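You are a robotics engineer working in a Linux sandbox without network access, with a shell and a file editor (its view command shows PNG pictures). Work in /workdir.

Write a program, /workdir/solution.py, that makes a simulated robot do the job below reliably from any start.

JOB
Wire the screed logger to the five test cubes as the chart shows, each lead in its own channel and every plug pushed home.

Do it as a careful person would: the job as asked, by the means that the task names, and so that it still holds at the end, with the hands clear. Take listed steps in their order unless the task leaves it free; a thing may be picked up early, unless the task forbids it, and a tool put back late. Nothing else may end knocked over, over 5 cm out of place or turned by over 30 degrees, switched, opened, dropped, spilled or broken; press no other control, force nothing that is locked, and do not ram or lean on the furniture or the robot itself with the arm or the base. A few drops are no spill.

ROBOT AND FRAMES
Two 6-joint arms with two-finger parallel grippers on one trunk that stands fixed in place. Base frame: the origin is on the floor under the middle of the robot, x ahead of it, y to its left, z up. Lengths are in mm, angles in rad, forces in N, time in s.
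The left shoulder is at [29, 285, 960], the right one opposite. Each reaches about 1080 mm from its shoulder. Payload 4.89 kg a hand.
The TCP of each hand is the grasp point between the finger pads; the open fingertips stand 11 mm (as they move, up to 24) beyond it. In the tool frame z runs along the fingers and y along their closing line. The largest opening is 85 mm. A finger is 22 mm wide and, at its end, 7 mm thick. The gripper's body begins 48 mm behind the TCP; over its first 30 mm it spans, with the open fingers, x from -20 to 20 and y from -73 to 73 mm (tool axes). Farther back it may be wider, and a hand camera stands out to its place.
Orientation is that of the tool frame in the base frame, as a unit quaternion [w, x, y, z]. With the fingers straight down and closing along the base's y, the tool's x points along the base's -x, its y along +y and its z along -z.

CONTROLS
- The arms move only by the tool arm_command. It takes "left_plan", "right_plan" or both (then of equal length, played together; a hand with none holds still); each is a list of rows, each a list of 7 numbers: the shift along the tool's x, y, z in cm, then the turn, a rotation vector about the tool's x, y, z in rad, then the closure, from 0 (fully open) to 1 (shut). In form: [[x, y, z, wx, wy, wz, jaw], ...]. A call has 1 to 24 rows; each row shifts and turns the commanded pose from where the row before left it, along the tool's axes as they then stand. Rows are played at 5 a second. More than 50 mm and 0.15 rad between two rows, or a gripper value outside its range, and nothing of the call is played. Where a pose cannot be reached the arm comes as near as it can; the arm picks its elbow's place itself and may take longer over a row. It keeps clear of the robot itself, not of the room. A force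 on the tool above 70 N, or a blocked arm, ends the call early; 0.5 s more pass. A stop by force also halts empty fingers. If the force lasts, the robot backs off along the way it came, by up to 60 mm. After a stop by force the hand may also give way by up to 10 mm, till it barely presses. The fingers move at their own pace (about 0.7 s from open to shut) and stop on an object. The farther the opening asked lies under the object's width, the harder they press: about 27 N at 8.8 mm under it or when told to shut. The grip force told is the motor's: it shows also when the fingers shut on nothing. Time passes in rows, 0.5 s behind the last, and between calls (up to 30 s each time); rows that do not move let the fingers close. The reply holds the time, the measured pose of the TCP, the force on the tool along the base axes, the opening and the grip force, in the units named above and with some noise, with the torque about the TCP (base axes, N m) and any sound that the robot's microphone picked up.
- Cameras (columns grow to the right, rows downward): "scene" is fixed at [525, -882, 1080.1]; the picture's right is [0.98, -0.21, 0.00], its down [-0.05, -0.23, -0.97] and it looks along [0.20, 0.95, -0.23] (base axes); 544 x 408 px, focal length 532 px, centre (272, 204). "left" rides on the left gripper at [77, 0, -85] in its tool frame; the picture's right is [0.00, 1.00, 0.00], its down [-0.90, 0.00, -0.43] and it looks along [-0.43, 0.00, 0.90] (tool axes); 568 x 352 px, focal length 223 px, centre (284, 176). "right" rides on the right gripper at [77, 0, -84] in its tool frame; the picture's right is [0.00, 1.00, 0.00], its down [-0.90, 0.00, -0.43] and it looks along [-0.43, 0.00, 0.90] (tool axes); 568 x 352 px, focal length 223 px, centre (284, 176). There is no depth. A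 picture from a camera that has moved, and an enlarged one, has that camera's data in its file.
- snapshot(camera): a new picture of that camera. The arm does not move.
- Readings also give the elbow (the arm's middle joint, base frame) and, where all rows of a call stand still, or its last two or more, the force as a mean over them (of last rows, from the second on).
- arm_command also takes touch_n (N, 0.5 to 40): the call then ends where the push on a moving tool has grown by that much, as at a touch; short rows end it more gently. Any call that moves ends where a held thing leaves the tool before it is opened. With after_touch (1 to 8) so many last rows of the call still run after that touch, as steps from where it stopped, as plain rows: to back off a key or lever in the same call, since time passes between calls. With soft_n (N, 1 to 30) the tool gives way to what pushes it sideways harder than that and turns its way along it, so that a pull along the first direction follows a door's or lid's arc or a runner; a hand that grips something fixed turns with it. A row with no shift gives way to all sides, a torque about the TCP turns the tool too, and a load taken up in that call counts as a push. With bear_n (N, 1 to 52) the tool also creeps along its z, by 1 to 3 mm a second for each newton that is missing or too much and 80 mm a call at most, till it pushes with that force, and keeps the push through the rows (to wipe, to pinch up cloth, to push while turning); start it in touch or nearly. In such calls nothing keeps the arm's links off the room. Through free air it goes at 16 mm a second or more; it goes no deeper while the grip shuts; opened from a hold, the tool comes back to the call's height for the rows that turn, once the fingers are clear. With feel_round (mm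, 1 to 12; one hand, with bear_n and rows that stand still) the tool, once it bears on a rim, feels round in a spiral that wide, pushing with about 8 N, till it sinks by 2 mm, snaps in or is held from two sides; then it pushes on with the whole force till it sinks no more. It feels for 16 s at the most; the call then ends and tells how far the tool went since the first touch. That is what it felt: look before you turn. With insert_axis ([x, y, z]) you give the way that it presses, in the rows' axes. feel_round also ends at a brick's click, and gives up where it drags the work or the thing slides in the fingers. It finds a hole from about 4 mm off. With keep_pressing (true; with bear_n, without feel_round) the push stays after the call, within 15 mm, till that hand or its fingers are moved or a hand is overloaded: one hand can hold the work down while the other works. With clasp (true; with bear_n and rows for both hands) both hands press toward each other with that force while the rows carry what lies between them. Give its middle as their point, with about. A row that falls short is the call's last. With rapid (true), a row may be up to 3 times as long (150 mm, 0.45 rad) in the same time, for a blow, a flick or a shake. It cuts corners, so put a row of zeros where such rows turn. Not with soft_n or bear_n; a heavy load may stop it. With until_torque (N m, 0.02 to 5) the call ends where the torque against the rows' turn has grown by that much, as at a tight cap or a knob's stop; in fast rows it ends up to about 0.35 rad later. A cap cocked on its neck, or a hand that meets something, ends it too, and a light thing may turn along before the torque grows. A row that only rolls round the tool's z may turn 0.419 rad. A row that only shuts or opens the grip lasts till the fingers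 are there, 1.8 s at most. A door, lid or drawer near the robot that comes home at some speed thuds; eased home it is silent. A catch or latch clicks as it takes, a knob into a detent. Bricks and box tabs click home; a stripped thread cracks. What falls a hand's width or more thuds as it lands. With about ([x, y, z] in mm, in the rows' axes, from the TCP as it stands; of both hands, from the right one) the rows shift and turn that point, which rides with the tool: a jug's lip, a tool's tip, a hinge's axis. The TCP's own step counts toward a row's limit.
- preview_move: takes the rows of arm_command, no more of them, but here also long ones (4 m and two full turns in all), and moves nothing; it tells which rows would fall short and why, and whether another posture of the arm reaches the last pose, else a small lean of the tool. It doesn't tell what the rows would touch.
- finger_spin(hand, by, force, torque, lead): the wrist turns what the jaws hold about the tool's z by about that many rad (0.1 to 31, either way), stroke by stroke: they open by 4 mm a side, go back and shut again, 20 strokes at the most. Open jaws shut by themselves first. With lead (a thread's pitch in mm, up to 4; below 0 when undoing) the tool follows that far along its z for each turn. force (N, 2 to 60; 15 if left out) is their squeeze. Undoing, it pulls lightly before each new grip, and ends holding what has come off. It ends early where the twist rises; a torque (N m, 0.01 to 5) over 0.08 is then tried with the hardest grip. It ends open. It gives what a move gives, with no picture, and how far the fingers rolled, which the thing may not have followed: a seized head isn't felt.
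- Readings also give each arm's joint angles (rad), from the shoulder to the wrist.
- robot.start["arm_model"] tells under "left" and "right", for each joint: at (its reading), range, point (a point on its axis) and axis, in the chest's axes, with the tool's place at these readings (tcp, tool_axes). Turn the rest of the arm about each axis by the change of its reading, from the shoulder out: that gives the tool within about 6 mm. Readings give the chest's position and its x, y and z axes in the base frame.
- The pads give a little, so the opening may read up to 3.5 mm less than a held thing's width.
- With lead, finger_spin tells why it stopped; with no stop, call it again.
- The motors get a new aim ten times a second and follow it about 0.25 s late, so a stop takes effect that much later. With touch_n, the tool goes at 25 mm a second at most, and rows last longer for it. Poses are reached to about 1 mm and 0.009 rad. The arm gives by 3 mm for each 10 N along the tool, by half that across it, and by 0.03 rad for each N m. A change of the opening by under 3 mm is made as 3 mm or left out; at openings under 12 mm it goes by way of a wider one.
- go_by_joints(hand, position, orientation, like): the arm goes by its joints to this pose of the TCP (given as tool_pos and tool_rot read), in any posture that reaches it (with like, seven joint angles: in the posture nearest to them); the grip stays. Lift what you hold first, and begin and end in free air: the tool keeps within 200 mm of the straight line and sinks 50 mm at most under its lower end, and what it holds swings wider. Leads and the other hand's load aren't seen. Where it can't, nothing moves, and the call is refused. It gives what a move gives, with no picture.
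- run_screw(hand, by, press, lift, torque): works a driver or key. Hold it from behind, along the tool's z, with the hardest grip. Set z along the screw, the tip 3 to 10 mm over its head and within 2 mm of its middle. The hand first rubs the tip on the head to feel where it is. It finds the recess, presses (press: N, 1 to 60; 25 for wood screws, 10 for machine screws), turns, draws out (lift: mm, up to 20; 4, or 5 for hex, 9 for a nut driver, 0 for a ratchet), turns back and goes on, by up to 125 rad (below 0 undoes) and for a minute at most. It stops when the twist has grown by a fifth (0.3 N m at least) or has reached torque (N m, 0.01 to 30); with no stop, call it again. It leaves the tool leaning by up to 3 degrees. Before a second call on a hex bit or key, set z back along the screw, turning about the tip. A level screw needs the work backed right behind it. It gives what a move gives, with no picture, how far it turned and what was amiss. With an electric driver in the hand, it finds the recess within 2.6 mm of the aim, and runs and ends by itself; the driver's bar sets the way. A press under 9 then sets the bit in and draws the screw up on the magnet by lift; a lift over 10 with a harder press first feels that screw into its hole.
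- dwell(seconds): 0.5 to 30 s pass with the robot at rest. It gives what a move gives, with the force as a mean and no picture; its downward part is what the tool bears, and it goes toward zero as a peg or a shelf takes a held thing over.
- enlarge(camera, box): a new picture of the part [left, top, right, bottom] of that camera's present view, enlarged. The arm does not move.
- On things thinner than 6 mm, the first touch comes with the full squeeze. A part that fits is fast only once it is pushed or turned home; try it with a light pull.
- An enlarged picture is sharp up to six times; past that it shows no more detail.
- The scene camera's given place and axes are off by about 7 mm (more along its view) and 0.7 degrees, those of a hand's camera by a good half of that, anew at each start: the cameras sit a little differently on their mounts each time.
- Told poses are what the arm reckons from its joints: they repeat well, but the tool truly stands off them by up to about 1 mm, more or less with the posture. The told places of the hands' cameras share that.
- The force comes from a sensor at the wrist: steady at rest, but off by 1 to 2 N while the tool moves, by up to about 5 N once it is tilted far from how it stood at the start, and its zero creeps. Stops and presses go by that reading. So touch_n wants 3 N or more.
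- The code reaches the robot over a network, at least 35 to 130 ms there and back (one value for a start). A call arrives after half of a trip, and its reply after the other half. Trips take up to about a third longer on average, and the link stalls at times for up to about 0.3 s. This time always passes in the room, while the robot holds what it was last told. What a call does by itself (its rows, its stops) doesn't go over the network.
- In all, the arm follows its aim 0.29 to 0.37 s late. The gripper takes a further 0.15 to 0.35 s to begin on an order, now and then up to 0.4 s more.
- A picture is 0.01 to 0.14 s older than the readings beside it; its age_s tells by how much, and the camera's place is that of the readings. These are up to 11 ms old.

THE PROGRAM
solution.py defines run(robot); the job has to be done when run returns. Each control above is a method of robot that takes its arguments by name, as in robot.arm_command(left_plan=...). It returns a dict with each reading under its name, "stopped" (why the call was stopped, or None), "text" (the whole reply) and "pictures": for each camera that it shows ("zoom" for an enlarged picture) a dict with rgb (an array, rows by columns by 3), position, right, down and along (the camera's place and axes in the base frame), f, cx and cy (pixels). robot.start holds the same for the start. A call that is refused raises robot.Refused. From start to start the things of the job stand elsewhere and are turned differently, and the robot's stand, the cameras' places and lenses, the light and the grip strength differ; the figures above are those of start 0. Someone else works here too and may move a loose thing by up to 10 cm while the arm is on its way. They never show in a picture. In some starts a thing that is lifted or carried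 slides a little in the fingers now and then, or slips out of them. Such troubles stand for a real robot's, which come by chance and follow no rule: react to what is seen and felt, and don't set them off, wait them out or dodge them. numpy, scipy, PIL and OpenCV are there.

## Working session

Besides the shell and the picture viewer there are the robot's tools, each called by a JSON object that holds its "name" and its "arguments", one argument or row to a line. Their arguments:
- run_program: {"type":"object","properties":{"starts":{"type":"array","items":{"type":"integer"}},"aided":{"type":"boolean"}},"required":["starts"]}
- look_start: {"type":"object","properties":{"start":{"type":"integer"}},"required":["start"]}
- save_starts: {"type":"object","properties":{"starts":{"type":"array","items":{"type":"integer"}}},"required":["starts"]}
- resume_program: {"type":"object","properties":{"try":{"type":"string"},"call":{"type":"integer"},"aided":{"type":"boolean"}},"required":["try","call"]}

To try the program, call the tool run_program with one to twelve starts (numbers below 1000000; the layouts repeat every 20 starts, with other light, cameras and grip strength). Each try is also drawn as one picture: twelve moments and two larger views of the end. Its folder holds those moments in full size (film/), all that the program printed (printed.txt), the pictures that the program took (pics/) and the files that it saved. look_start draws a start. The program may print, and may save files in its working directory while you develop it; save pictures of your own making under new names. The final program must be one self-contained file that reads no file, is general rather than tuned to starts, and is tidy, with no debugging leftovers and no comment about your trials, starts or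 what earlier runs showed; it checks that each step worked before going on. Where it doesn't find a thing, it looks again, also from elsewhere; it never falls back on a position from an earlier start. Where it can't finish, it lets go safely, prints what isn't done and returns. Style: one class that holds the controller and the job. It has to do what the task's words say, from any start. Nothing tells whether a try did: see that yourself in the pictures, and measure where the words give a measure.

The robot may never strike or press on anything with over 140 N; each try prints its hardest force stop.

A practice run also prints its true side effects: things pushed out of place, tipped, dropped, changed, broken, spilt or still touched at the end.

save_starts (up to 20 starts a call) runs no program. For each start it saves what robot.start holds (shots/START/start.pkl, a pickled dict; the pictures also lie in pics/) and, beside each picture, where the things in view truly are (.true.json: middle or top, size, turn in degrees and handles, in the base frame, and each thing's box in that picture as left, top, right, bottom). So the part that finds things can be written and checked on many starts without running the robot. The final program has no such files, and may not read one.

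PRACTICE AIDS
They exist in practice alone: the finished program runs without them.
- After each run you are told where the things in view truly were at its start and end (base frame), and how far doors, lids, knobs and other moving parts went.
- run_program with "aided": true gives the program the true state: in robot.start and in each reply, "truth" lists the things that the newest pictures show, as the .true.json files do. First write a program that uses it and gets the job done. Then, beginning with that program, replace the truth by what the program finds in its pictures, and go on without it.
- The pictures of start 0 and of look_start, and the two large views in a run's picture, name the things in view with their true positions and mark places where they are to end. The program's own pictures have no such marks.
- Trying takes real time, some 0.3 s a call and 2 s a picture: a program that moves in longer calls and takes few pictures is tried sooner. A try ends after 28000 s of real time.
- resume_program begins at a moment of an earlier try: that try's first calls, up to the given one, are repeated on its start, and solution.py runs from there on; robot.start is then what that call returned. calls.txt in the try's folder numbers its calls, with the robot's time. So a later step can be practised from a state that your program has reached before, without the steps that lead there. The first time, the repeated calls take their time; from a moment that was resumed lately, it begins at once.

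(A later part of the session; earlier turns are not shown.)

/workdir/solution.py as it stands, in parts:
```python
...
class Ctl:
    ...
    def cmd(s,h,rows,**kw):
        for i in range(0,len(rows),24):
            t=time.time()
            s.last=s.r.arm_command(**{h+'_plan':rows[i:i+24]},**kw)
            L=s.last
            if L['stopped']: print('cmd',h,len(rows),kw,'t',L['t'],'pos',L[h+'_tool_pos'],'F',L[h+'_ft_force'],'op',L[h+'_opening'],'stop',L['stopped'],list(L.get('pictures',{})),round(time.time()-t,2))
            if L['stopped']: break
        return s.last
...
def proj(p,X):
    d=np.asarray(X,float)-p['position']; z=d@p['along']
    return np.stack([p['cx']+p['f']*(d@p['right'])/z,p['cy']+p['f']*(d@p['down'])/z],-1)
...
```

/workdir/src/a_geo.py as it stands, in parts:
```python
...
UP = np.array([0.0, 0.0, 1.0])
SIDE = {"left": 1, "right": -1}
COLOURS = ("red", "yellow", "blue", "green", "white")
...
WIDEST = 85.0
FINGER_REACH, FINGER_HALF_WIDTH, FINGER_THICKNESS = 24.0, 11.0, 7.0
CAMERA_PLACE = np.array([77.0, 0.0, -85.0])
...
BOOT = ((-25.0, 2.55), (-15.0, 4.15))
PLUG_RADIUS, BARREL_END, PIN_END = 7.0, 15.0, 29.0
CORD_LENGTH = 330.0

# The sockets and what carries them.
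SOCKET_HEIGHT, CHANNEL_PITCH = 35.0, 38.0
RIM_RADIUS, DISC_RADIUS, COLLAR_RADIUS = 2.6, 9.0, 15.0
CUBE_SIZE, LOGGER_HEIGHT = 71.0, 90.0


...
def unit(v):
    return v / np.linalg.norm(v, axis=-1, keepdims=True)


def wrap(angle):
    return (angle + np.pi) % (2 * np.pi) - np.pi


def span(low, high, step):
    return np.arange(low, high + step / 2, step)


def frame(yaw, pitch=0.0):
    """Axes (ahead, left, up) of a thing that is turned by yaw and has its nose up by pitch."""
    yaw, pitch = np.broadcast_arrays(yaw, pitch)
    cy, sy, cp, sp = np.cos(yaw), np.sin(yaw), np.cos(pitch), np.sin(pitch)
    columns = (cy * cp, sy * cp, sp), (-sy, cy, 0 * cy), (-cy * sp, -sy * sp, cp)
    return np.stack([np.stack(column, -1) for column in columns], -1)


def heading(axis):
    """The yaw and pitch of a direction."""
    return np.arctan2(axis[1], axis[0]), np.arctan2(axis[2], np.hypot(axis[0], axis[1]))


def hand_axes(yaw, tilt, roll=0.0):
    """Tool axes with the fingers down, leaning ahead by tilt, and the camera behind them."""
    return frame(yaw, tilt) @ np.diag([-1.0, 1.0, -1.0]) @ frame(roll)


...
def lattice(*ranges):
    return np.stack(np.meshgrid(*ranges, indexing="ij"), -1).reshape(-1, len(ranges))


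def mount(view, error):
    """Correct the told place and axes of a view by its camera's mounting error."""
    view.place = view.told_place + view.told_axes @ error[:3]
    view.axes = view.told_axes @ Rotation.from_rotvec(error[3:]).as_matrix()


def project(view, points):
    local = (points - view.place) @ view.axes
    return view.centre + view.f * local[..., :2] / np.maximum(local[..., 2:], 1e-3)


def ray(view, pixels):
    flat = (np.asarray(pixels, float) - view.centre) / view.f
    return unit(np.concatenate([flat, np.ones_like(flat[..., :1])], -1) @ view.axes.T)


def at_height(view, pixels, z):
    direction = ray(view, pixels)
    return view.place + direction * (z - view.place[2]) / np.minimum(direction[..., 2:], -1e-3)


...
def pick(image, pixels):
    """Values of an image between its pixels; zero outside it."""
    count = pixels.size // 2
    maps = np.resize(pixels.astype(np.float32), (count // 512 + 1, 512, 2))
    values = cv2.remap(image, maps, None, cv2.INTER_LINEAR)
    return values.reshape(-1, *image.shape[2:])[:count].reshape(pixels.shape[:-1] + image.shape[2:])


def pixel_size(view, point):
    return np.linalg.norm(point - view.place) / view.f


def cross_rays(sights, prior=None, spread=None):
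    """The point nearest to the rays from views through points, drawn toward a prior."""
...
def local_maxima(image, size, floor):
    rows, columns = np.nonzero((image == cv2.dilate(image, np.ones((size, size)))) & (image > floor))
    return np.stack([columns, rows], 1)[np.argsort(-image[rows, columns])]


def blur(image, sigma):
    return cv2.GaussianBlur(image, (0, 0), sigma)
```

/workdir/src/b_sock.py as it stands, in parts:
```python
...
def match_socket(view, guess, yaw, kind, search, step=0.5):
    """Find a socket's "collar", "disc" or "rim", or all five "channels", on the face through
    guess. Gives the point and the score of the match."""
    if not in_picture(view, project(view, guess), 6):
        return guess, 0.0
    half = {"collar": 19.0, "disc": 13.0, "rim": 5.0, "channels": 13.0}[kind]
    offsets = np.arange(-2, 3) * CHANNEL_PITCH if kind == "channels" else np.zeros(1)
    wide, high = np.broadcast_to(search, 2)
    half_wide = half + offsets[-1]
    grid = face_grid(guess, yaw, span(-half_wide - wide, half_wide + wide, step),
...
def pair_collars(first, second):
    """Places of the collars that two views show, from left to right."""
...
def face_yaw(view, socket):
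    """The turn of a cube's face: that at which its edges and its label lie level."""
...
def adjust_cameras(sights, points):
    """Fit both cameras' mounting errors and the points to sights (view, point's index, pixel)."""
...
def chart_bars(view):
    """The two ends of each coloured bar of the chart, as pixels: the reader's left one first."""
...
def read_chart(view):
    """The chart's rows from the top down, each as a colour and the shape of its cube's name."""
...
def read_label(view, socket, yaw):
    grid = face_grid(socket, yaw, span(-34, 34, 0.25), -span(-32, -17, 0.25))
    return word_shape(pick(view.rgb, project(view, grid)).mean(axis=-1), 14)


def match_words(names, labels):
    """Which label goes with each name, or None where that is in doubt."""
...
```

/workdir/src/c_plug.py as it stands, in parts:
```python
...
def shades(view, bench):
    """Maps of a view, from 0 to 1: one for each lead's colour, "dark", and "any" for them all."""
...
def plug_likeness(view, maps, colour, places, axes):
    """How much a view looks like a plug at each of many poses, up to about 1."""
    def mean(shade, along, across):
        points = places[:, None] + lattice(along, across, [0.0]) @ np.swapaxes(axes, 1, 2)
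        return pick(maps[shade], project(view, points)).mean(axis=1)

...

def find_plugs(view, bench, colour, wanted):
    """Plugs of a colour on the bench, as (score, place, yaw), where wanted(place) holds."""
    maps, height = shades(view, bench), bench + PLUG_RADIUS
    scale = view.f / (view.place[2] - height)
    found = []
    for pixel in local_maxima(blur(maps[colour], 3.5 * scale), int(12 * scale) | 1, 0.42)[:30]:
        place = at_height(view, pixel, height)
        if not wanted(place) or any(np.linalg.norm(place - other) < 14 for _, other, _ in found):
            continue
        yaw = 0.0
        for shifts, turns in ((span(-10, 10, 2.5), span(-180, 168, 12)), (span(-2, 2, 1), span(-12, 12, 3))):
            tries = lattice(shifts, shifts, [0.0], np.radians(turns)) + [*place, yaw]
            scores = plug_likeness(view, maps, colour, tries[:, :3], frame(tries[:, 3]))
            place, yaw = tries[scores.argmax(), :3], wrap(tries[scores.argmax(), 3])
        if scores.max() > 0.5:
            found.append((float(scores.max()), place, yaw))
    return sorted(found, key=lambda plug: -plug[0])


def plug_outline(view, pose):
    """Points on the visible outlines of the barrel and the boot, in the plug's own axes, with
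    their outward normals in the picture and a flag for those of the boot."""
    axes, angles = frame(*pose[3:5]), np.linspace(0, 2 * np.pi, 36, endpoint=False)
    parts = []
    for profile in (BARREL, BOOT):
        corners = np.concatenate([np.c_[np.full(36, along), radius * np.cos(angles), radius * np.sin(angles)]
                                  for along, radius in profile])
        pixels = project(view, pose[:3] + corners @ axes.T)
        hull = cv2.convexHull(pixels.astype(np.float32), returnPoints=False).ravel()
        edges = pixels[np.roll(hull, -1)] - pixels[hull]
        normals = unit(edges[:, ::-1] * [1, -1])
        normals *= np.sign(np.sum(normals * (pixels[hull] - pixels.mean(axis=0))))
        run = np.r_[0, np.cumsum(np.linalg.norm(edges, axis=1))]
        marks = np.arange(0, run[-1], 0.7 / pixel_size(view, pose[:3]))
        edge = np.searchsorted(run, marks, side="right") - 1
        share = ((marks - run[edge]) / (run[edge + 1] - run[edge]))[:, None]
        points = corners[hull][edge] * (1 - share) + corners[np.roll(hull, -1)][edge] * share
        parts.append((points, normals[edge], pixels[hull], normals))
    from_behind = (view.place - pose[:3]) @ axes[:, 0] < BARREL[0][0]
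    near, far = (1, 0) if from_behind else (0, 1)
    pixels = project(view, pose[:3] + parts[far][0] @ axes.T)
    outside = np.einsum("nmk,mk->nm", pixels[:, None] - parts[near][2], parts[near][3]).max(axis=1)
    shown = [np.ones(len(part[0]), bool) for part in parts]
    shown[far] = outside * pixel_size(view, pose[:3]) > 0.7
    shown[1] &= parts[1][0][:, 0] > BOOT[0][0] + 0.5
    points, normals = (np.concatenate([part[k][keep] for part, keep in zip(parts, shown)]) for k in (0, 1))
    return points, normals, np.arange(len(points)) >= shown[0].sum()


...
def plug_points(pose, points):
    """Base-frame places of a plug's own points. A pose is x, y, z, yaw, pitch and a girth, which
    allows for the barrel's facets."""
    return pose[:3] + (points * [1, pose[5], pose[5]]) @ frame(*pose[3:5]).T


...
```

View /workdir/tmp/v.png

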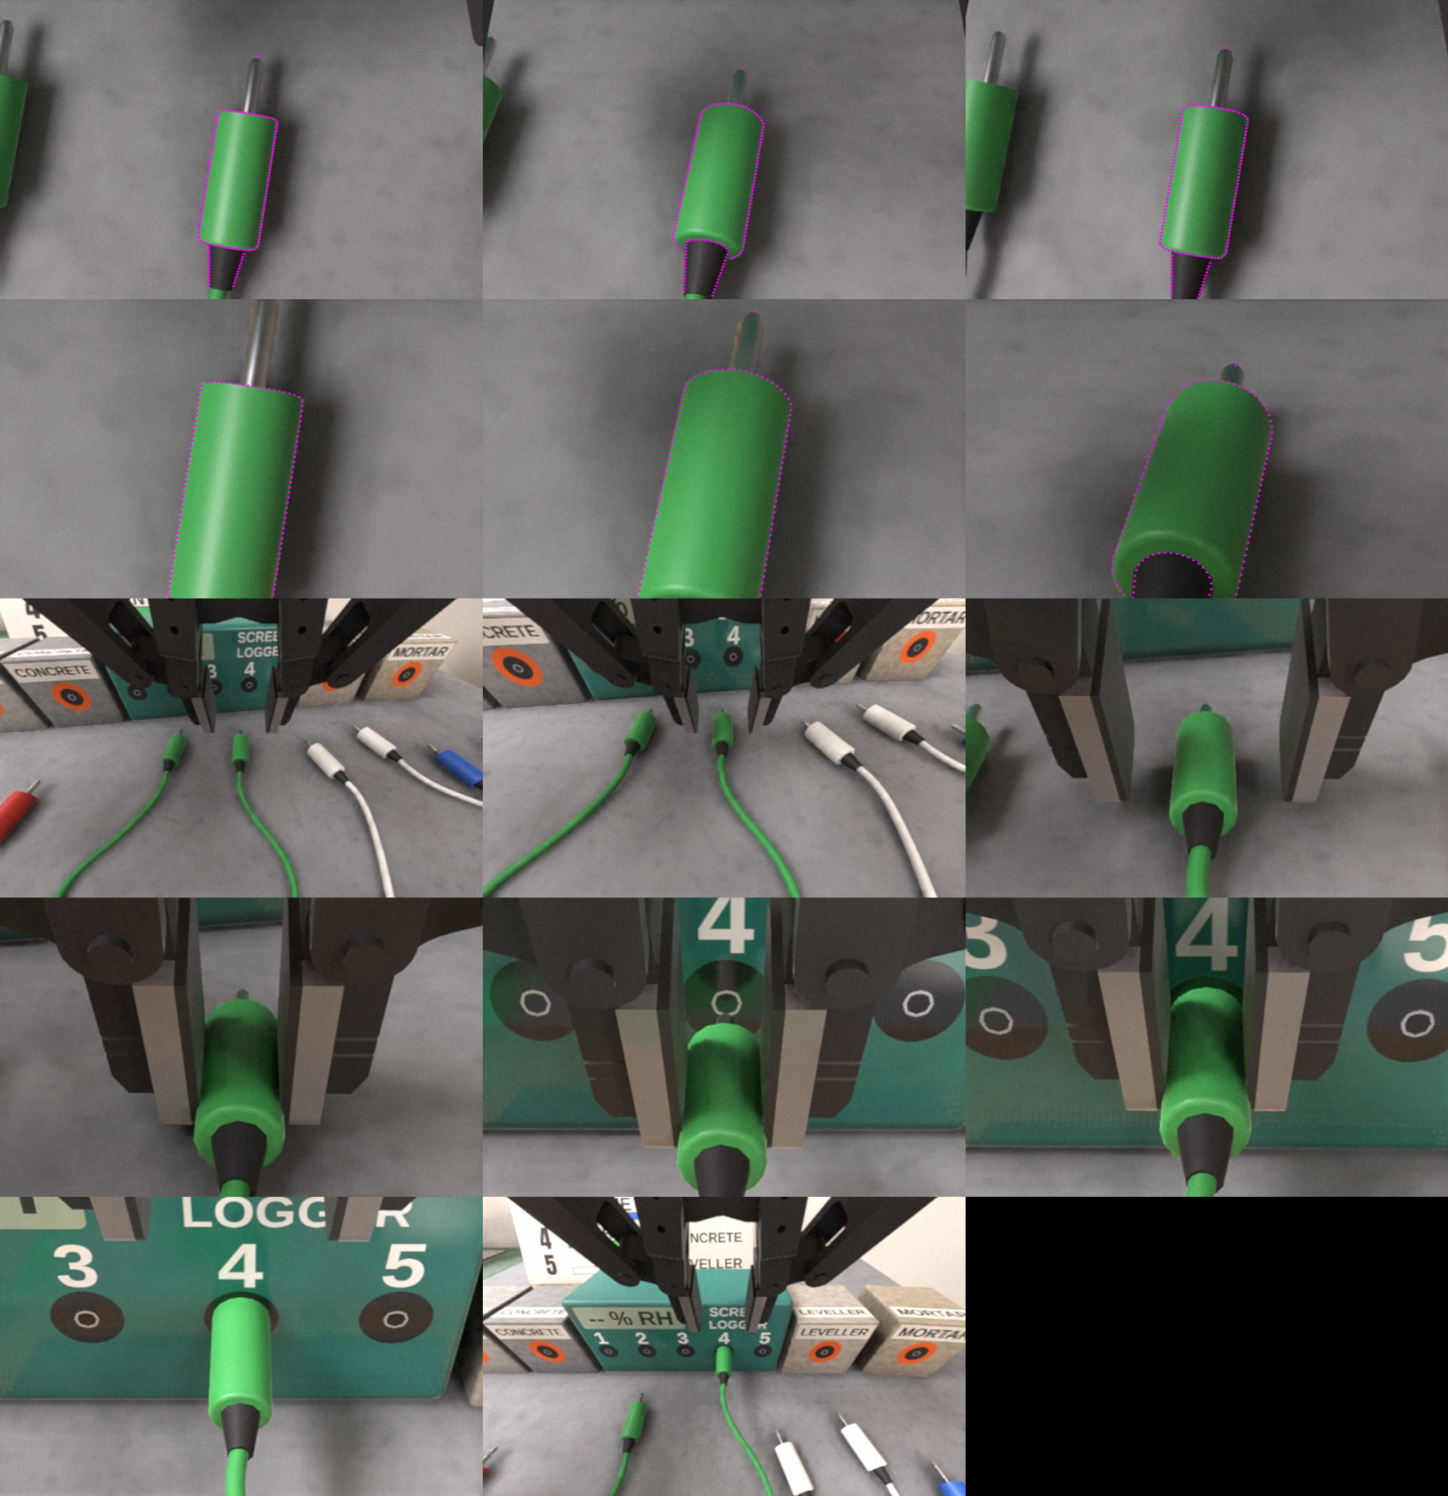

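```bash
cd /workdir; cat > src/d_job.py <<'E'
# ---------------------------------------------------------------- the job

class Wiring:
    """Moves the arms, looks through their cameras and wires the logger. A step that does not
    work raises RuntimeError, and the job then goes on from a new look at the bench."""

    def __init__(self, robot):
        self.robot = robot
        self.readings = robot.start
        self.openings = dict.fromkeys(SIDE, WIDEST)
        self.camera_errors = {hand: np.zeros(6) for hand in SIDE}
        self.cameras = {}
        for hand in SIDE:
            view, (place, axes) = self.view_of(hand, robot.start["pictures"][hand]), self.pose(hand)
            view.told_place, view.told_axes = (view.told_place - place) @ axes, axes.T @ view.told_axes
            self.cameras[hand] = view
        self.held = None
        self.sounds = ""
        self.cubes, self.channels, self.maps = [], [], []
        self.face = self.bench = None

    # ------------------------------------------------------------ moving

    def pose(self, hand):
        w, x, y, z = self.readings[f"{hand}_tool_rot"]
        return np.array(self.readings[f"{hand}_tool_pos"], float), Rotation.from_quat([x, y, z, w]).as_matrix()

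    def rows(self, hand, poses, step, turn=0.12):
        """Rows that lead the tool along straight lines through the poses."""
        rows, (place, axes) = [], self.pose(hand)
        for goal, goal_axes in poses:
            twist = Rotation.from_matrix(axes.T @ goal_axes).as_rotvec()
            count = int(max(np.linalg.norm(goal - place) / step, np.linalg.norm(twist) / turn)) + 1
            for done in range(count):
                shift = (goal - place) @ axes @ Rotation.from_rotvec(twist * done / count).as_matrix()
                rows.append([*(shift / count / 10).tolist(), *(twist / count).tolist(), self.closure(hand)])
            place, axes = goal, goal_axes
        return rows

    def closure(self, hand):
        return float(1 - self.openings[hand] / WIDEST)

    def play(self, hand, rows, **limits):
        """Play the rows; tells whether a touch ended them."""
        for first in range(0, len(rows), 24):
            self.readings = self.robot.arm_command(**{f"{hand}_plan": rows[first:first + 24]}, **limits)
            self.sounds += " ".join(line for line in self.readings["text"].splitlines() if line.startswith("heard"))
            stop = self.readings["stopped"]
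            if stop and limits and "as much as was asked" in stop:
                return True
            if stop:
                raise RuntimeError(f"the {hand} hand was stopped ({stop})")
        return False

    def move(self, hand, *poses, step=40, **limits):
        """Go through the poses and come to rest; tells whether a touch ended the move."""
        return self.play(hand, self.rows(hand, poses, step) + [[0.0] * 6 + [self.closure(hand)]], **limits)

    def shift(self, hand, by, step, **limits):
        place, axes = self.pose(hand)
        return self.move(hand, (place + by, axes), step=step, **limits)

    def settle(self, hand, place, axes, within):
        """Make good the small miss that a move leaves."""
        for _ in range(6):
            if np.linalg.norm(self.pose(hand)[0] - place) < within:
                break
            self.move(hand, (place, axes), step=3)

    def travel(self, hand, place, axes):
        """Go to a pose by a way that leads over everything on the bench."""
        (start, start_axes), poses = self.pose(hand), []
        floor = self.bench + TRAVEL_HEIGHT
        if start[2] < floor:
            poses.append((start + start_axes[:, 2] * (floor - start[2]) / start_axes[2, 2], start_axes))
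        if place[2] < floor:
            poses.append((place + axes[:, 2] * (floor - place[2]) / axes[2, 2], axes))
        self.move(hand, *poses, (place, axes))

    def park(self, hand):
        place = np.array([560.0, 420.0 * SIDE[hand], 1020.0])
        if np.linalg.norm(self.pose(hand)[0] - place) > 30:
            self.travel(hand, place, hand_axes(0.0, 0.2))

    def take_turn(self, hand):
        """Make room for a hand by parking the other one."""
        for other in SIDE.keys() - {hand}:
            self.park(other)
        return hand

    def set_opening(self, hand, opening):
        self.openings[hand] = opening
        self.play(hand, [[0.0] * 6 + [self.closure(hand)]] * 2)
        return self.readings[f"{hand}_opening"]

    def reaches(self, hand, *poses):
        rows = self.rows(hand, poses, np.inf, np.inf)
        return "would fall short" not in self.robot.preview_move(**{f"{hand}_plan": rows})["text"]

    # ------------------------------------------------------------ looking

    def view_of(self, hand, picture):
        axes = np.stack([picture[key] for key in ("right", "down", "along")], axis=1)
        view = SimpleNamespace(hand=hand, rgb=np.asarray(picture["rgb"], np.float32), f=picture["f"],
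                               centre=np.array([picture["cx"], picture["cy"]]) - 0.5, shades=None, smooth=None,
                               told_place=np.array(picture["position"], float),
                               told_axes=Rotation.from_matrix(axes).as_matrix())
        mount(view, self.camera_errors[hand])
        return view

    def look(self, hand, points=None, margin=0.0):
        """A new picture; with points, one that is enlarged to them and a margin in mm."""
        if points is None:
            return self.view_of(hand, self.robot.snapshot(camera=hand)["pictures"][hand])
        camera, (place, axes) = SimpleNamespace(**vars(self.cameras[hand])), self.pose(hand)
        camera.told_place, camera.told_axes = place + axes @ camera.told_place, axes @ camera.told_axes
        mount(camera, self.camera_errors[hand])
        points = np.reshape(points, (-1, 3))
        pixels, size = project(camera, points), np.array(camera.rgb.shape[1::-1])
        extent = np.ptp(pixels, axis=0) + 2 * margin / pixel_size(camera, points.mean(axis=0))
        half = size * np.clip(np.max(extent / size), 1 / 6, 1) / 2
        middle = np.clip((pixels.min(axis=0) + pixels.max(axis=0)) / 2, half, size - half)
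        box = np.round(np.r_[middle - half, middle + half]).astype(int).tolist()
        return self.view_of(hand, self.robot.enlarge(camera=hand, box=box)["pictures"]["zoom"])

    def aim_camera(self, hand, place, axes):
        """Bring the camera to a place, with the tool's axes as given and the fingers out of the way."""
        self.travel(self.take_turn(hand), place - axes @ CAMERA_PLACE, axes)
        self.set_opening(hand, WIDEST)

    @staticmethod
    def hand_near(place):
        return "left" if place[1] > 0 else "right"

    # ------------------------------------------------------------ getting to know the bench

    def find_sockets(self):
        """Rough places of the cubes' sockets and then the channels, each from left to right."""
        for ahead, aside, height in ((620, 230, 1020), (560, 180, 1060), (660, 300, 1040), (520, 260, 980)):
            views = []
            for hand, side in SIDE.items():
                self.move(hand, (np.array([ahead, side * aside, height], float), hand_axes(0.0, 0.52)))
                views.append(self.look(hand))
            collars = pair_collars(*views)
            if len(collars) != 5:
                continue
            matches = [match_socket(view, np.median(collars, axis=0), 0.0, "channels", (300, 15), 1.0)
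                       for view in views]
            if min(score for _, score in matches) > 0.5:
                middle = cross_rays([(view, point) for view, (point, _) in zip(views, matches)])
                return np.r_[collars, middle + np.outer(np.arange(2, -3, -1), [0, CHANNEL_PITCH, 0])], views
        raise RuntimeError("the sockets were not found")

    def calibrate(self):
        """Look at the sockets from many sides, to learn their places and how the cameras sit."""
        points, views = self.find_sockets()
        self.bench = np.median(points[:, 2]) - SOCKET_HEIGHT
        middle = points[7]
        for hand, side in SIDE.items():
            self.take_turn(hand)
            aside = np.clip(side * middle[1] + 90, 40, 200)
            for back, out, up, yaw, tilt, roll in CALIBRATION_VIEWS:
                place = np.array([middle[0] - back, side * (aside + out), middle[2] + up])
                self.travel(hand, place, hand_axes(side * yaw, tilt, roll))
                self.set_opening(hand, WIDEST)
                views.append(self.look(hand))
        for search in (14, 4):
            sights = []
            for view, (index, point) in itertools.product(views, enumerate(points)):
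                found, score = match_socket(view, point, 0.0, "collar" if index < 5 else "disc", search)
                if score > 0.8:
                    sights.append((view, index, project(view, found)))
            self.camera_errors, points, misfit = adjust_cameras(sights, points)
            for view in views:
                mount(view, self.camera_errors[view.hand])
        if misfit > 1.5 or len(sights) < 40:
            raise RuntimeError("the views of the sockets do not agree")
        self.face, self.bench = np.median(points[:, 0]), np.median(points[:, 2]) - SOCKET_HEIGHT
        sockets = [SimpleNamespace(place=point, yaw=0.0, colour=None, label=None, state="empty") for point in points]
        self.cubes, self.channels = sockets[:5], sockets[5:]

    def inspect_cube(self, cube):
        """Measure a cube's place and turn, and read its label."""
        hand = self.hand_near(cube.place)
        for offset, margin in (([-170, 0, 170], 48), ([-190, 30, 170], 70), ([-240, -30, 240], 150)):
            self.aim_camera(hand, cube.place + offset, hand_axes(0.0, 0.38))
            view = self.look(hand, cube.place, margin)
            point, score = match_socket(view, cube.place, cube.yaw, "collar", margin - 25)
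            if score > 0.7:
                cube.place = at_height(view, project(view, point), cube.place[2])
                cube.yaw = face_yaw(view, cube.place)
                cube.label = read_label(view, cube.place, cube.yaw)
                if cube.label:
                    return
        raise RuntimeError("a cube was not found")

    def square_cube(self, cube):
        """Slide a cube back against the batten, so that it stays put under the push of a plug."""
        hand, axes = self.hand_near(cube.place), hand_axes(0.0, 0.45)
        for _ in range(3):
            if abs(cube.yaw) < 0.035 and cube.place[0] > self.face - 2:
                return
            corner = axes @ [-FINGER_HALF_WIDTH, 0, FINGER_REACH]
            start = cube.place - corner - [16, 0, 2]
            self.openings[self.take_turn(hand)] = 40.0
            self.travel(hand, start + 40 * UP, axes)
            if self.move(hand, (start, axes), touch_n=5):
                raise RuntimeError("something is in the way before a cube")
            self.shift(hand, [self.face + 20 - cube.place[0], 0, 0], 2, touch_n=16)
            self.shift(hand, [-12, 0, 0], 10)
            self.inspect_cube(cube)

    def learn_chart(self):
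        """Read the chart and give each socket the colour of its lead."""
        logger = self.channels[2].place
        hand = self.hand_near(logger)
        for offset in ([-130, 0, 420], [-170, 90, 360], [-170, -90, 360], [-260, 0, 480]):
            self.aim_camera(hand, logger + offset, hand_axes(0.0, 0.8))
            view = self.look(hand)
            bars = chart_bars(view)
            if bars is None:
                continue
            ends = np.array(list(bars.values()))
            pixels = np.concatenate([ends[:, 0], ends[:, 0] + 2.15 * (ends[:, 1] - ends[:, 0])])
            chart = read_chart(self.look(hand, view.place + 400 * ray(view, pixels), 50))
            order = chart and match_words([name for _, name in chart], [cube.label for cube in self.cubes])
            if order:
                for channel, (colour, _), index in zip(self.channels, chart, order):
                    channel.colour = self.cubes[index].colour = colour
                return
        raise RuntimeError("the chart could not be read")

    # ------------------------------------------------------------ choosing the next plug

    def look_over_bench(self, attempt):
        """Views from above of the strip of bench before the sockets; each attempt has its own."""
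        sides = [socket.place[1] for socket in self.cubes + self.channels]
        low, high = min(sides) - 140, max(sides) + 140
        views = []
        for hand, side in SIDE.items():
            middle = (low + high) / 2 + side * (high - low) / 4
            wider = 60 * min(attempt, 2)
            strip = lattice([self.face - 245 - wider, self.face], middle + np.array([-215 - wider, 215 + wider]),
                            [self.bench])
            camera = np.array([self.face - 150, middle + (0, 45, -45)[attempt % 3], self.bench + 295 + wider])
            self.aim_camera(hand, camera, hand_axes(0.0, -0.12))
            views.append(self.look(hand, strip))
            self.park(hand)
        return views

    def check_socket(self, socket, views):
        """Whether the socket's plug is "home" or stands "proud", or the socket is "empty"."""
        ahead = frame(socket.yaw)[:, 0]
        view = min(views, key=lambda view: abs(view.place[1] - socket.place[1]))
        home = np.r_[socket.place - BARREL_END * ahead, socket.yaw, 0.0, 1.0]
        fits = [fit_plug([view], socket.colour, home - np.r_[gap * ahead, 0, 0, 0], home,
                         [20, 2, 0.2, 0.05, 0.02, 0.01], (2.5, 2.0, 1.5)) for gap in (0, 4, 8, 12)]
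        pose, met = max(fits, key=lambda fit: fit[1])
        likeness = plug_likeness(view, shades(view, self.bench), socket.colour, pose[None, :3], frame(pose[3:4]))[0]
        if met < 0.45 or likeness < 0.3:
            return "empty"
        return "home" if (home - pose)[:3] @ ahead < 2.5 else "proud"

    def loose_plugs(self, views):
        """The plugs that lie on the bench, each with the socket that it is meant for."""
        sockets, plugs = self.cubes + self.channels, []
        for colour in COLOURS:
            free = sorted((s for s in sockets if s.colour == colour and s.state == "empty"), key=lambda s: s.place[1])
            taken = [s.place - [BARREL_END, 0, 0] for s in sockets if s.colour == colour and s.state != "empty"]
            found = []
            for view in views if free else ():
                images = [at_height(view, project(view, place), self.bench + PLUG_RADIUS) for place in taken]
                found += find_plugs(view, self.bench, colour, lambda place: place[0] < self.face - 8
                                    and all(np.linalg.norm(place - image) > 24 for image in images))
            best = sorted(distinct_plugs(found)[:len(free)], key=lambda plug: plug.pose[1])
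            if len(best) < len(free):
                free = sorted(free, key=lambda s: sum(abs(s.place[1] - plug.pose[1]) for plug in best))
            for plug, socket in zip(best, free):
                plug.socket = socket
                plugs.append(plug)
        return plugs

    def cost(self, plug, plugs):
        """How awkward it is to take this plug next."""
        ends = [s for s in self.cubes + self.channels if s.colour == plug.colour]
        low, high = sorted(s.place[1] for s in ends)
        covered = sum(low - 15 < other.pose[1] < high + 15 for other in plugs if other.colour != plug.colour)
        begun = any(s.state != "empty" for s in ends)
        return (12 * finger_clutter(plug.view, self.bench, plug) + 0.5 * covered - begun + 1.5 * plug.socket.setbacks
                + 3 * (1 - plug.score) + abs(plug.pose[1] - plug.socket.place[1]) / 500)

    def choose_hand(self, pose, socket):
        """The hand, and its tilt, that reaches both the plug and the socket."""
        hands = sorted(SIDE, key=lambda hand: -SIDE[hand] * (pose[1] + 2 * socket.place[1]))
        for tilt, hand in itertools.product(GRIP_TILTS, hands):
            beyond = np.r_[socket.place + [-5, 0, 0], socket.yaw, 0.0]
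            if self.reaches(hand, grip_pose(pose, tilt, 60), grip_pose(pose, tilt), grip_pose(beyond, tilt, 30),
                            grip_pose(beyond, tilt)):
                return hand, tilt
        raise RuntimeError("no hand reaches both the plug and its socket")

    # ------------------------------------------------------------ handling a plug

    def measure_plug(self, hand, plug, tilt):
        """Close-ups from straight above the grip and from behind, which leave the hand over the plug."""
        axes = grip_pose(plug.pose, tilt)[1]
        self.aim_camera(hand, plug.pose[:3] - 200 * axes[:, 2], axes)
        above = self.look(hand, plug.pose[:3], 42)
        found = find_plugs(above, self.bench, plug.colour, lambda place: np.linalg.norm(place - plug.pose[:3]) < 25)
        if not found:
            raise RuntimeError(f"the {plug.colour} plug is not where it was seen")
        pose, _ = fit_plug([above], plug.colour, found[0].pose, found[0].pose, [20, 20, 2, 0.5, 0.05, 0.03])
        self.openings[hand] = GRIP_OPENING
        self.travel(hand, *grip_pose(pose, tilt, 70))
        behind = self.look(hand, pose[:3], 30)
        fits = []
        for rise in (0, 3, 6, 10):
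            start = np.r_[at_height(above, project(above, pose[:3]), self.bench + PLUG_RADIUS + rise), pose[3:]]
            fits.append(fit_plug([above, behind], plug.colour, start, pose, [20, 20, 5, 0.5, 0.1, 0.03]))
        pose, met = max(fits, key=lambda fit: fit[1])
        if met < 0.55:
            raise RuntimeError(f"the {plug.colour} plug is not where it was seen")
        plug.pose, plug.view = pose, above

    def grip(self, hand, plug, tilt):
        place, axes = grip_pose(plug.pose, tilt)
        down = axes[:, 2]
        if self.move(hand, (place - 18 * down, axes), step=10, touch_n=5):
            raise RuntimeError("the fingers met something over the plug")
        self.settle(hand, place - 18 * down, axes, 0.6)
        if self.move(hand, (place - 5 * down, axes), (place + 2.5 * down, axes), step=1.5, touch_n=3.5):
            self.shift(hand, -0.8 * down, 1)
        if (place - self.pose(hand)[0]) @ down > 5.5:
            raise RuntimeError("the fingers did not get down beside the plug")
        if abs(self.set_opening(hand, 0.0) - 2 * PLUG_RADIUS) > 1.2:
            raise RuntimeError("the fingers did not close on the plug alone")
        place, axes = self.pose(hand)
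        offset = (plug.pose[:3] - place) @ axes * [1, 0, 1]
        self.held = SimpleNamespace(hand=hand, offset=offset, axis=unit(frame(*plug.pose[3:5])[:, 0] @ axes * [1, 0, 1]))

    def held_pose(self):
        place, axes = self.pose(self.held.hand)
        return np.r_[place + axes @ self.held.offset, heading(axes @ self.held.axis), 1.0]

    def holding(self, place, yaw):
        """The tool's pose that has the held plug level at a place."""
        axes = frame(yaw) @ frame(*self.held_pose()[3:5]).T @ self.pose(self.held.hand)[1]
        return place - axes @ self.held.offset, axes

    def carry(self, goal, yaw):
        """Take the held plug to a place, over the plugs that are already in."""
        start = self.held_pose()
        lifted = [np.r_[min(place[0], self.face - PIN_END - 12), place[1], self.bench + CARRY_HEIGHT]
                  for place in (start, goal)]
        poses = self.holding(lifted[0], start[3]), self.holding(lifted[1], yaw), self.holding(goal, yaw)
        if self.move(self.held.hand, *poses, step=10, touch_n=7):
            raise RuntimeError("the lead is caught")

    def sight_held(self, colour, other):
        """Look how the plug sits in the fingers; the view also takes in another point."""
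        hand, prior = self.held.hand, self.held_pose()
        if abs(self.readings[f"{hand}_opening"] - 2 * PLUG_RADIUS) > 2:
            raise RuntimeError("the plug has left the fingers")
        ahead = frame(*prior[3:5])[:, 0]
        view = self.look(hand, [prior[:3] + BOOT[0][0] * ahead, other], 6)
        spread = [4, 2, 2, 0.02, 0.08, 0.02]
        pose, met = fit_plug([view], colour, prior, prior, spread)
        if met < 0.75:
            starts = [prior + np.r_[slide * ahead, 0, pitch, 0] for slide in span(-12, 12, 4) for pitch in span(-0.4, 0.4, 0.2)]
            pose, met = max([(pose, met + 0.03)] + [fit_plug([view], colour, start, start, spread) for start in starts],
                            key=lambda fit: fit[1])
        if met < 0.45:
            raise RuntimeError("the plug cannot be made out in the fingers")
        place, axes = self.pose(hand)
        self.held.offset, self.held.axis = (pose[:3] - place) @ axes, frame(*pose[3:5])[:, 0] @ axes
        return view

    def find_hole(self, socket):
        """Rest the pin on the face under the socket, where a picture shows the way from one to
        the other free of any error in depth. Gives the plug's place with the pin at the hole."""
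        hand, ahead = self.held.hand, frame(socket.yaw)[:, 0]
        under = socket.place - PIN_END * ahead - FEEL_DROP * UP
        self.move(hand, self.holding(under - 5 * ahead, socket.yaw), step=4, touch_n=4)
        if not self.move(hand, self.holding(under + 8 * ahead, socket.yaw), step=0.8, touch_n=3):
            raise RuntimeError("the pin did not meet the face")
        view = self.sight_held(socket.colour, socket.place + 4 * UP)
        pose = self.held_pose()
        tip = plug_points(pose, np.array([PIN_END, 0, 0]))
        guess = socket.place + ahead * ((tip - socket.place) @ ahead)
        hole, score = match_socket(view, guess, socket.yaw, "rim", 6, 0.1)
        if score < 0.4:
            raise RuntimeError("the socket cannot be made out")
        return pose[:3] + hole - tip

    def insert(self, socket):
        hand, ahead = self.held.hand, frame(socket.yaw)[:, 0]
        self.carry(socket.place - (PIN_END + 12) * ahead - FEEL_DROP * UP, socket.yaw)
        self.sight_held(socket.colour, socket.place)
        for _ in range(3):
            mouth = self.find_hole(socket)
            self.shift(hand, -3 * ahead, 3)
            axes = self.pose(hand)[1]
            place = mouth - axes @ self.held.offset
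            self.settle(hand, place - 2 * ahead, axes, 0.35)
            self.move(hand, (place + 4.5 * ahead, axes), step=0.8, touch_n=6)
            if (self.pose(hand)[0] - place) @ ahead > 2:
                break
            self.shift(hand, -5 * ahead, 3)
        else:
            raise RuntimeError("the pin did not go in")
        self.sounds = ""
        for depth in (15.5, 18.5):
            self.shift(hand, ahead * (depth - (self.pose(hand)[0] - place) @ ahead), 1.5, touch_n=26)
            if "snap" in self.sounds:
                break
        self.let_go(hand)

    def let_go(self, hand):
        self.held = None
        self.set_opening(hand, max(self.openings[hand], GRIP_OPENING + 2))
        self.shift(hand, -45 * self.pose(hand)[1][:, 2], 15)

    def lay_down(self):
        """Put the held plug on the bench, clear of the sockets."""
        hand, pose = self.held.hand, self.held_pose()
        place, axes = self.pose(hand)
        place[0] -= max(0.0, pose[0] - (self.face - 90))
        self.move(hand, (place, axes), step=5, touch_n=7)
        self.shift(hand, (self.bench + PLUG_RADIUS - 3 - pose[2]) * UP, 3, touch_n=3.5)
        self.let_go(hand)

    def press_home(self, socket):
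        """Push a plug that stands proud by the shoulder behind its barrel."""
        ahead = frame(socket.yaw)[:, 0]
        behind = np.r_[socket.place - (2 * BARREL_END + 26) * ahead, socket.yaw, 0.0]
        hand, tilt = self.choose_hand(behind, socket)
        self.openings[self.take_turn(hand)] = GRIP_OPENING
        self.travel(hand, *grip_pose(behind, tilt, 50))
        if self.move(hand, grip_pose(behind, tilt), step=5, touch_n=4):
            raise RuntimeError("the fingers met something behind the plug")
        self.set_opening(hand, 9.0)
        self.shift(hand, 22 * ahead, 1.5, touch_n=28)
        self.shift(hand, -3 * ahead, 3)
        self.let_go(hand)

    def plug_in(self, plug):
        hand, tilt = self.choose_hand(plug.pose, plug.socket)
        self.measure_plug(hand, plug, tilt)
        self.grip(hand, plug, tilt)
        self.insert(plug.socket)

    def get_clear(self):
        """Let go safely of whatever is held and park both hands."""
        if self.held:
            self.lay_down()
        for hand in SIDE:
            if self.openings[hand] < GRIP_OPENING:
                self.let_go(hand)
            self.park(hand)

    # ------------------------------------------------------------ the whole job

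    def prepare(self):
        self.calibrate()
        for cube in self.cubes:
            self.inspect_cube(cube)
            self.square_cube(cube)
        self.learn_chart()

    def wire(self):
        sockets, fruitless = self.cubes + self.channels, 0
        for socket in sockets:
            socket.setbacks = 0
        for _ in range(MOST_ROUNDS):
            views = self.look_over_bench(fruitless)
            for socket in sockets:
                socket.state = self.check_socket(socket, views)
            if all(socket.state == "home" for socket in sockets) or fruitless > 5:
                return
            proud = [socket for socket in sockets if socket.state == "proud"]
            plugs = self.loose_plugs(views)
            fruitless = 0 if proud or plugs else fruitless + 1
            try:
                if proud:
                    socket = proud[0]
                    self.press_home(socket)
                elif plugs:
                    plug = min(plugs, key=lambda plug: self.cost(plug, plugs))
                    socket = plug.socket
                    self.plug_in(plug)
            except RuntimeError as setback:
                print(f"Trying again: {setback}.")
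                socket.setbacks += 1
            self.get_clear()

    def run(self):
        self.prepare()
        self.wire()


def run(robot):
    Wiring(robot).run()
E
python - <<'E'
import re
p='/workdir/src/a_geo.py'; s=open(p).read()
s=s.replace('''CUBE_SIZE, LOGGER_HEIGHT = 71.0, 90.0
''','''
# How the work is done. Heights are over the bench.
TRAVEL_HEIGHT, CARRY_HEIGHT = 135.0, 62.0
GRIP_OPENING, GRIP_TILTS = 21.0, (0.24, 0.36, 0.48)
FEEL_DROP = 6.5
MOST_ROUNDS = 40
# Tool poses for calibration: back from, outward of and up from the sockets; yaw, tilt and roll.
CALIBRATION_VIEWS = ((120, 0, 125, 0.0, 0.26, 0.0), (120, -60, 125, 0.6, 0.26, 0.0), (160, 100, 125, -0.6, 0.35, 0.0),
                     (180, 0, 105, 0.0, 0.78, 0.0), (120, 0, 175, 0.0, 0.35, 0.6), (120, 0, 175, 0.0, 0.35, -0.6),
                     (95, 0, 125, 0.0, 0.0, 0.0))
''').replace('CORD_LENGTH = 330.0\n','')
open(p,'w').write(s)
p='/workdir/src/c_plug.py'; s=open(p).read()
old=s[s.index('def find_plugs'):s.index('def plug_outline')]
new='''def find_plugs(view, bench, colour, wanted):
    """Plugs of a colour that lie on the bench where wanted(place) holds, the likeliest first."""
    maps, height = shades(view, bench), bench + PLUG_RADIUS
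    scale = view.f / (view.place[2] - height)
    found = []
    for pixel in local_maxima(blur(maps[colour], 3.5 * scale), int(12 * scale) | 1, 0.42)[:30]:
        place = at_height(view, pixel, height)
        if not wanted(place):
            continue
        yaw = 0.0
        for shifts, turns in ((span(-10, 10, 2.5), span(-180, 168, 12)), (span(-2, 2, 1), span(-12, 12, 3))):
            tries = lattice(shifts, shifts, [0.0], np.radians(turns)) + [*place, yaw]
            scores = plug_likeness(view, maps, colour, tries[:, :3], frame(tries[:, 3]))
            place, yaw = tries[scores.argmax(), :3], wrap(tries[scores.argmax(), 3])
        if scores.max() > 0.5:
            found.append(SimpleNamespace(colour=colour, pose=np.r_[place, yaw, 0.0, 1.0], view=view,
                                         score=float(scores.max())))
    return distinct_plugs(found)


def distinct_plugs(plugs):
    """The plugs, the likeliest first, without those that share a barrel or a boot with a likelier one."""
    kept = []
    for plug in sorted(plugs, key=lambda plug: -plug.score):
        parts = [plug_points(other.pose, np.array([[0.0, 0, 0], [-20, 0, 0]])) for other in [plug] + kept]
        if all(np.all(np.linalg.norm(parts[0] - other, axis=1) > [12, 9]) for other in parts[1:]):
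            kept.append(plug)
    return kept


def finger_clutter(view, bench, plug):
    """The share of the two patches beside a plug, where the fingers go, that other things cover."""
    maps = shades(view, bench)
    pixels = project(view, plug_points(plug.pose, lattice(span(-15, 9, 2), [-18, -15, -12, -9, 9, 12, 15, 18], [-3.0])))
    return float(np.mean(np.max([pick(maps[colour], pixels) for colour in COLOURS if colour != plug.colour], axis=0)))


def grip_pose(pose, tilt, back=0.0):
    """The tool's pose for gripping a plug, or one that is drawn back from it along the fingers."""
    axes = hand_axes(pose[3], tilt + pose[4])
    depth = (PLUG_RADIUS - 0.7 - FINGER_HALF_WIDTH * np.sin(tilt)) / np.cos(tilt)
    return pose[:3] - 2.5 * frame(*pose[3:5])[:, 0] + (depth - FINGER_REACH - back) * axes[:, 2], axes


'''
s=s.replace(old,new); open(p,'w').write(s)
E
cat > dev/wrap.py <<'E'


# ================================================================ development only
import pickle, time, traceback
np.set_printoptions(precision=1, suppress=True, linewidth=200)
_fit_plug, _match_socket = fit_plug, match_socket
LAST = {}


def fit_plug(views, *a, **k):
    r = _fit_plug(views, *a, **k)
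    LAST.setdefault('fits', []).append((views, r))
    return r


def match_socket(view, guess, yaw, kind, *a, **k):
    r = _match_socket(view, guess, yaw, kind, *a, **k)
    LAST[kind] = (view, r)
    return r


class Dev(Wiring):
    n = 0
    verbose = VERBOSE

    def __init__(self, robot):
        self.lines = open('log.txt', 'w'); self.truth = None; self.calls = 0
        super().__init__(robot)

    def log(self, *a, show=False):
        t = f"[{self.calls} t{self.readings['t']:.0f}] " + ' '.join(f'{x:.2f}' if isinstance(x, float) else str(x) for x in a)
        self.lines.write(t + '\n'); self.lines.flush()
        if show or self.verbose: print(t)

    def save(self, name, view, poses=(), points=()):
        im = np.clip(view.rgb, 0, 255).astype(np.uint8).copy()
        for pose in poses:
            pts = plug_outline(view, pose)[0][::3]
            for u in project(view, plug_points(pose, np.r_[pts, [[PIN_END, 0, 0]]])):
                cv2.circle(im, (int(u[0] * 8), int(u[1] * 8)), 6, (255, 0, 255), -1, cv2.LINE_AA, 3)
        for p in points:
            u = project(view, p); cv2.circle(im, (int(u[0] * 8), int(u[1] * 8)), 14, (0, 255, 255), -1, cv2.LINE_AA, 3)
        self.n += 1
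        cv2.imwrite(f'd{self.n:03d}_{name}.jpg', im[::-1, ::-1, ::-1])

    def view_of(self, hand, picture):
        v = super().view_of(hand, picture); self.lastview = v; return v

    def look(self, hand, *a, **k):
        v = super().look(hand, *a, **k); self.calls += 1
        self.lines.write(f'   look {self.calls} {hand} {self.camera_errors[hand].round(4).tolist()}\n')
        return v

    def reaches(self, *a):
        self.calls += 1; return super().reaches(*a)

    def play(self, hand, rows, **k):
        self.calls += (len(rows) + 23) // 24
        try:
            return super().play(hand, rows, **k)
        finally:
            r = self.readings
            extra = [l for l in r['text'].splitlines() if not l.startswith(('left', 'right', 'chest', 't:', 'stopped', 'truth'))]
            self.lines.write(f"   {self.calls} t{r['t']} {hand} n={len(rows)} {k} pos {r[hand+'_tool_pos']} F {r[hand+'_ft_force']} op {r[hand+'_opening']} {(r['stopped'] or '')[:60]} {' | '.join(extra)[:300]}\n")

    def true_plug(self, colour, near):
        T = [t for t in self.readings.get('truth') or [] if t['name'] == colour + ' plug']
        if not T: return None
        t = min(T, key=lambda t: np.linalg.norm(np.array(t['centre']) - near[:3]))
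        a = np.radians(t['yaw'] + 90)
        return np.r_[np.array(t['centre']) - 2 * frame(a)[:, 0], np.degrees(wrap(a)), t.get('tilt', 90)]

    def calibrate(self):
        super().calibrate()
        self.log('cal face', self.face, 'bench', self.bench, 'y0', self.channels[2].place[1])

    def inspect_cube(self, cube):
        try: super().inspect_cube(cube)
        except RuntimeError: self.save('cube', self.lastview); raise
        self.log('cube', cube.place, 'yaw', float(np.degrees(cube.yaw)), 'dx', float(cube.place[0] - self.face))

    def learn_chart(self):
        try: super().learn_chart()
        finally: self.save('chart', self.lastview)
        got = ''.join(s.colour[0] for s in self.cubes + self.channels)
        self.log('chart', got, show=got != 'rygwbrybgw')

    def check_socket(self, socket, views):
        LAST['fits'] = []
        r = super().check_socket(socket, views)
        v, (pose, met) = max(LAST['fits'], key=lambda f: f[1][1])
        like = plug_likeness(v[0], shades(v[0], self.bench), socket.colour, pose[None, :3], frame(pose[3:4]))[0]
        self.lines.write(f'      socket {socket.colour} {r} met {met:.2f} like {like:.2f} gap {socket.place[0]-15-pose[0]:.1f}\n')
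        if socket.state == 'home' and r != 'home' or r == 'proud': self.log('SOCKET', socket.colour, socket.state, '->', r, met, float(like), float(socket.place[0]-15-pose[0]), show=True)
        return r

    def loose_plugs(self, views):
        P = super().loose_plugs(views)
        for v in views: self.save('top', v, [p.pose for p in P])
        S = self.cubes + self.channels
        self.log('state', ''.join(s.state[0] for s in S), ' '.join(f'{p.colour[0]}{p.score:.2f}/{finger_clutter(p.view, self.bench, p):.2f}/{np.degrees(p.pose[3]):.0f}' for p in P))
        if len(P) != sum(s.state == 'empty' for s in S): self.log('MISSING plugs', len(P))
        return P

    def choose_hand(self, pose, socket):
        r = super().choose_hand(pose, socket); self.log('hand', *r, socket.colour, pose[:3], float(np.degrees(pose[3])), '->', socket.place); return r

    def measure_plug(self, hand, plug, tilt):
        LAST['fits'] = []
        try: super().measure_plug(hand, plug, tilt)
        finally:
            if len(LAST['fits']) > 1:
                views, (pose, met) = max(LAST['fits'][1:], key=lambda f: f[1][1])
                for v in views: self.save('near', v, [pose])
                self.log('plug', pose[:3], np.degrees(pose[3:5]), float(pose[5]), 'met', met, 'clutter', finger_clutter(views[0], self.bench, plug), 'true', self.true_plug(plug.colour, pose))
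            else: self.save('near', self.lastview)

    def grip(self, hand, plug, tilt):
        try: super().grip(hand, plug, tilt)
        finally:
            place, axes = grip_pose(plug.pose, tilt)
            self.log('grip miss(tool)', (self.pose(hand)[0] - place) @ axes, 'op', self.readings[hand + '_opening'], 'force', self.readings[hand + '_grip_force'])

    def sight_held(self, colour, other):
        LAST['fits'] = []; before = self.held.offset.copy(), self.held.axis.copy()
        try: return super().sight_held(colour, other)
        finally:
            if LAST['fits']:
                views, (pose, met) = max(LAST['fits'], key=lambda f: f[1][1])
                self.save('held', views[0], [pose])
                self.log('held', self.held.offset, 'd', self.held.offset - before[0], 'ang', np.degrees(pose[3:5]), float(pose[5]), 'met', met, len(LAST['fits']), 'true-est', None if self.true_plug(colour, pose) is None else self.true_plug(colour, pose) - np.r_[pose[:3], 0, 0])

    def find_hole(self, socket):
        LAST.pop('rim', None)
        try:
            r = super().find_hole(socket); self.log('hole by', r - self.held_pose()[:3], 'vs survey', LAST['rim'][1][0] - socket.place, 'score', LAST['rim'][1][1]); return r
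        finally:
            if 'rim' in LAST: self.save('rim', LAST['rim'][0], points=[LAST['rim'][1][0]])

    def insert(self, socket):
        super().insert(socket); self.log('inserted', socket.colour, self.sounds or 'NO SNAP', show=not self.sounds)

    def get_clear(self):
        self.lines.write('get_clear\n'); super().get_clear()

    def plug_in(self, plug):
        try: super().plug_in(plug)
        except RuntimeError as e: self.log('SETBACK', plug.colour, e); raise


def run(robot):
    job = Dev(robot); t = time.time()
    job.run()
    job.log('END', ''.join(s.state[0] for s in job.cubes + job.channels), 'setbacks', sum(s.setbacks for s in job.cubes + job.channels), 'real', round(time.time() - t), show=True)
E
cat > dev/build.sh <<'E'
#!/bin/bash
# build.sh [final|quiet|verbose]
cd /workdir
python - "$1" <<'P'
import sys,glob
parts=[open(f).read().strip('\n') for f in sorted(glob.glob('src/[a-z]_*.py'))]
s='\n\n\n'.join(parts)+'\n'
if sys.argv[1]!='final': s+=f"\nVERBOSE = {sys.argv[1]=='verbose'}\n"+open('dev/wrap.py').read()
compile(s,'solution.py','exec'); open('solution.py','w').write(s); print(len(s.splitlines()),'lines')
P
E
chmod +x dev/build.sh; dev/build.sh verbose
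```

```text
1179 lines
```

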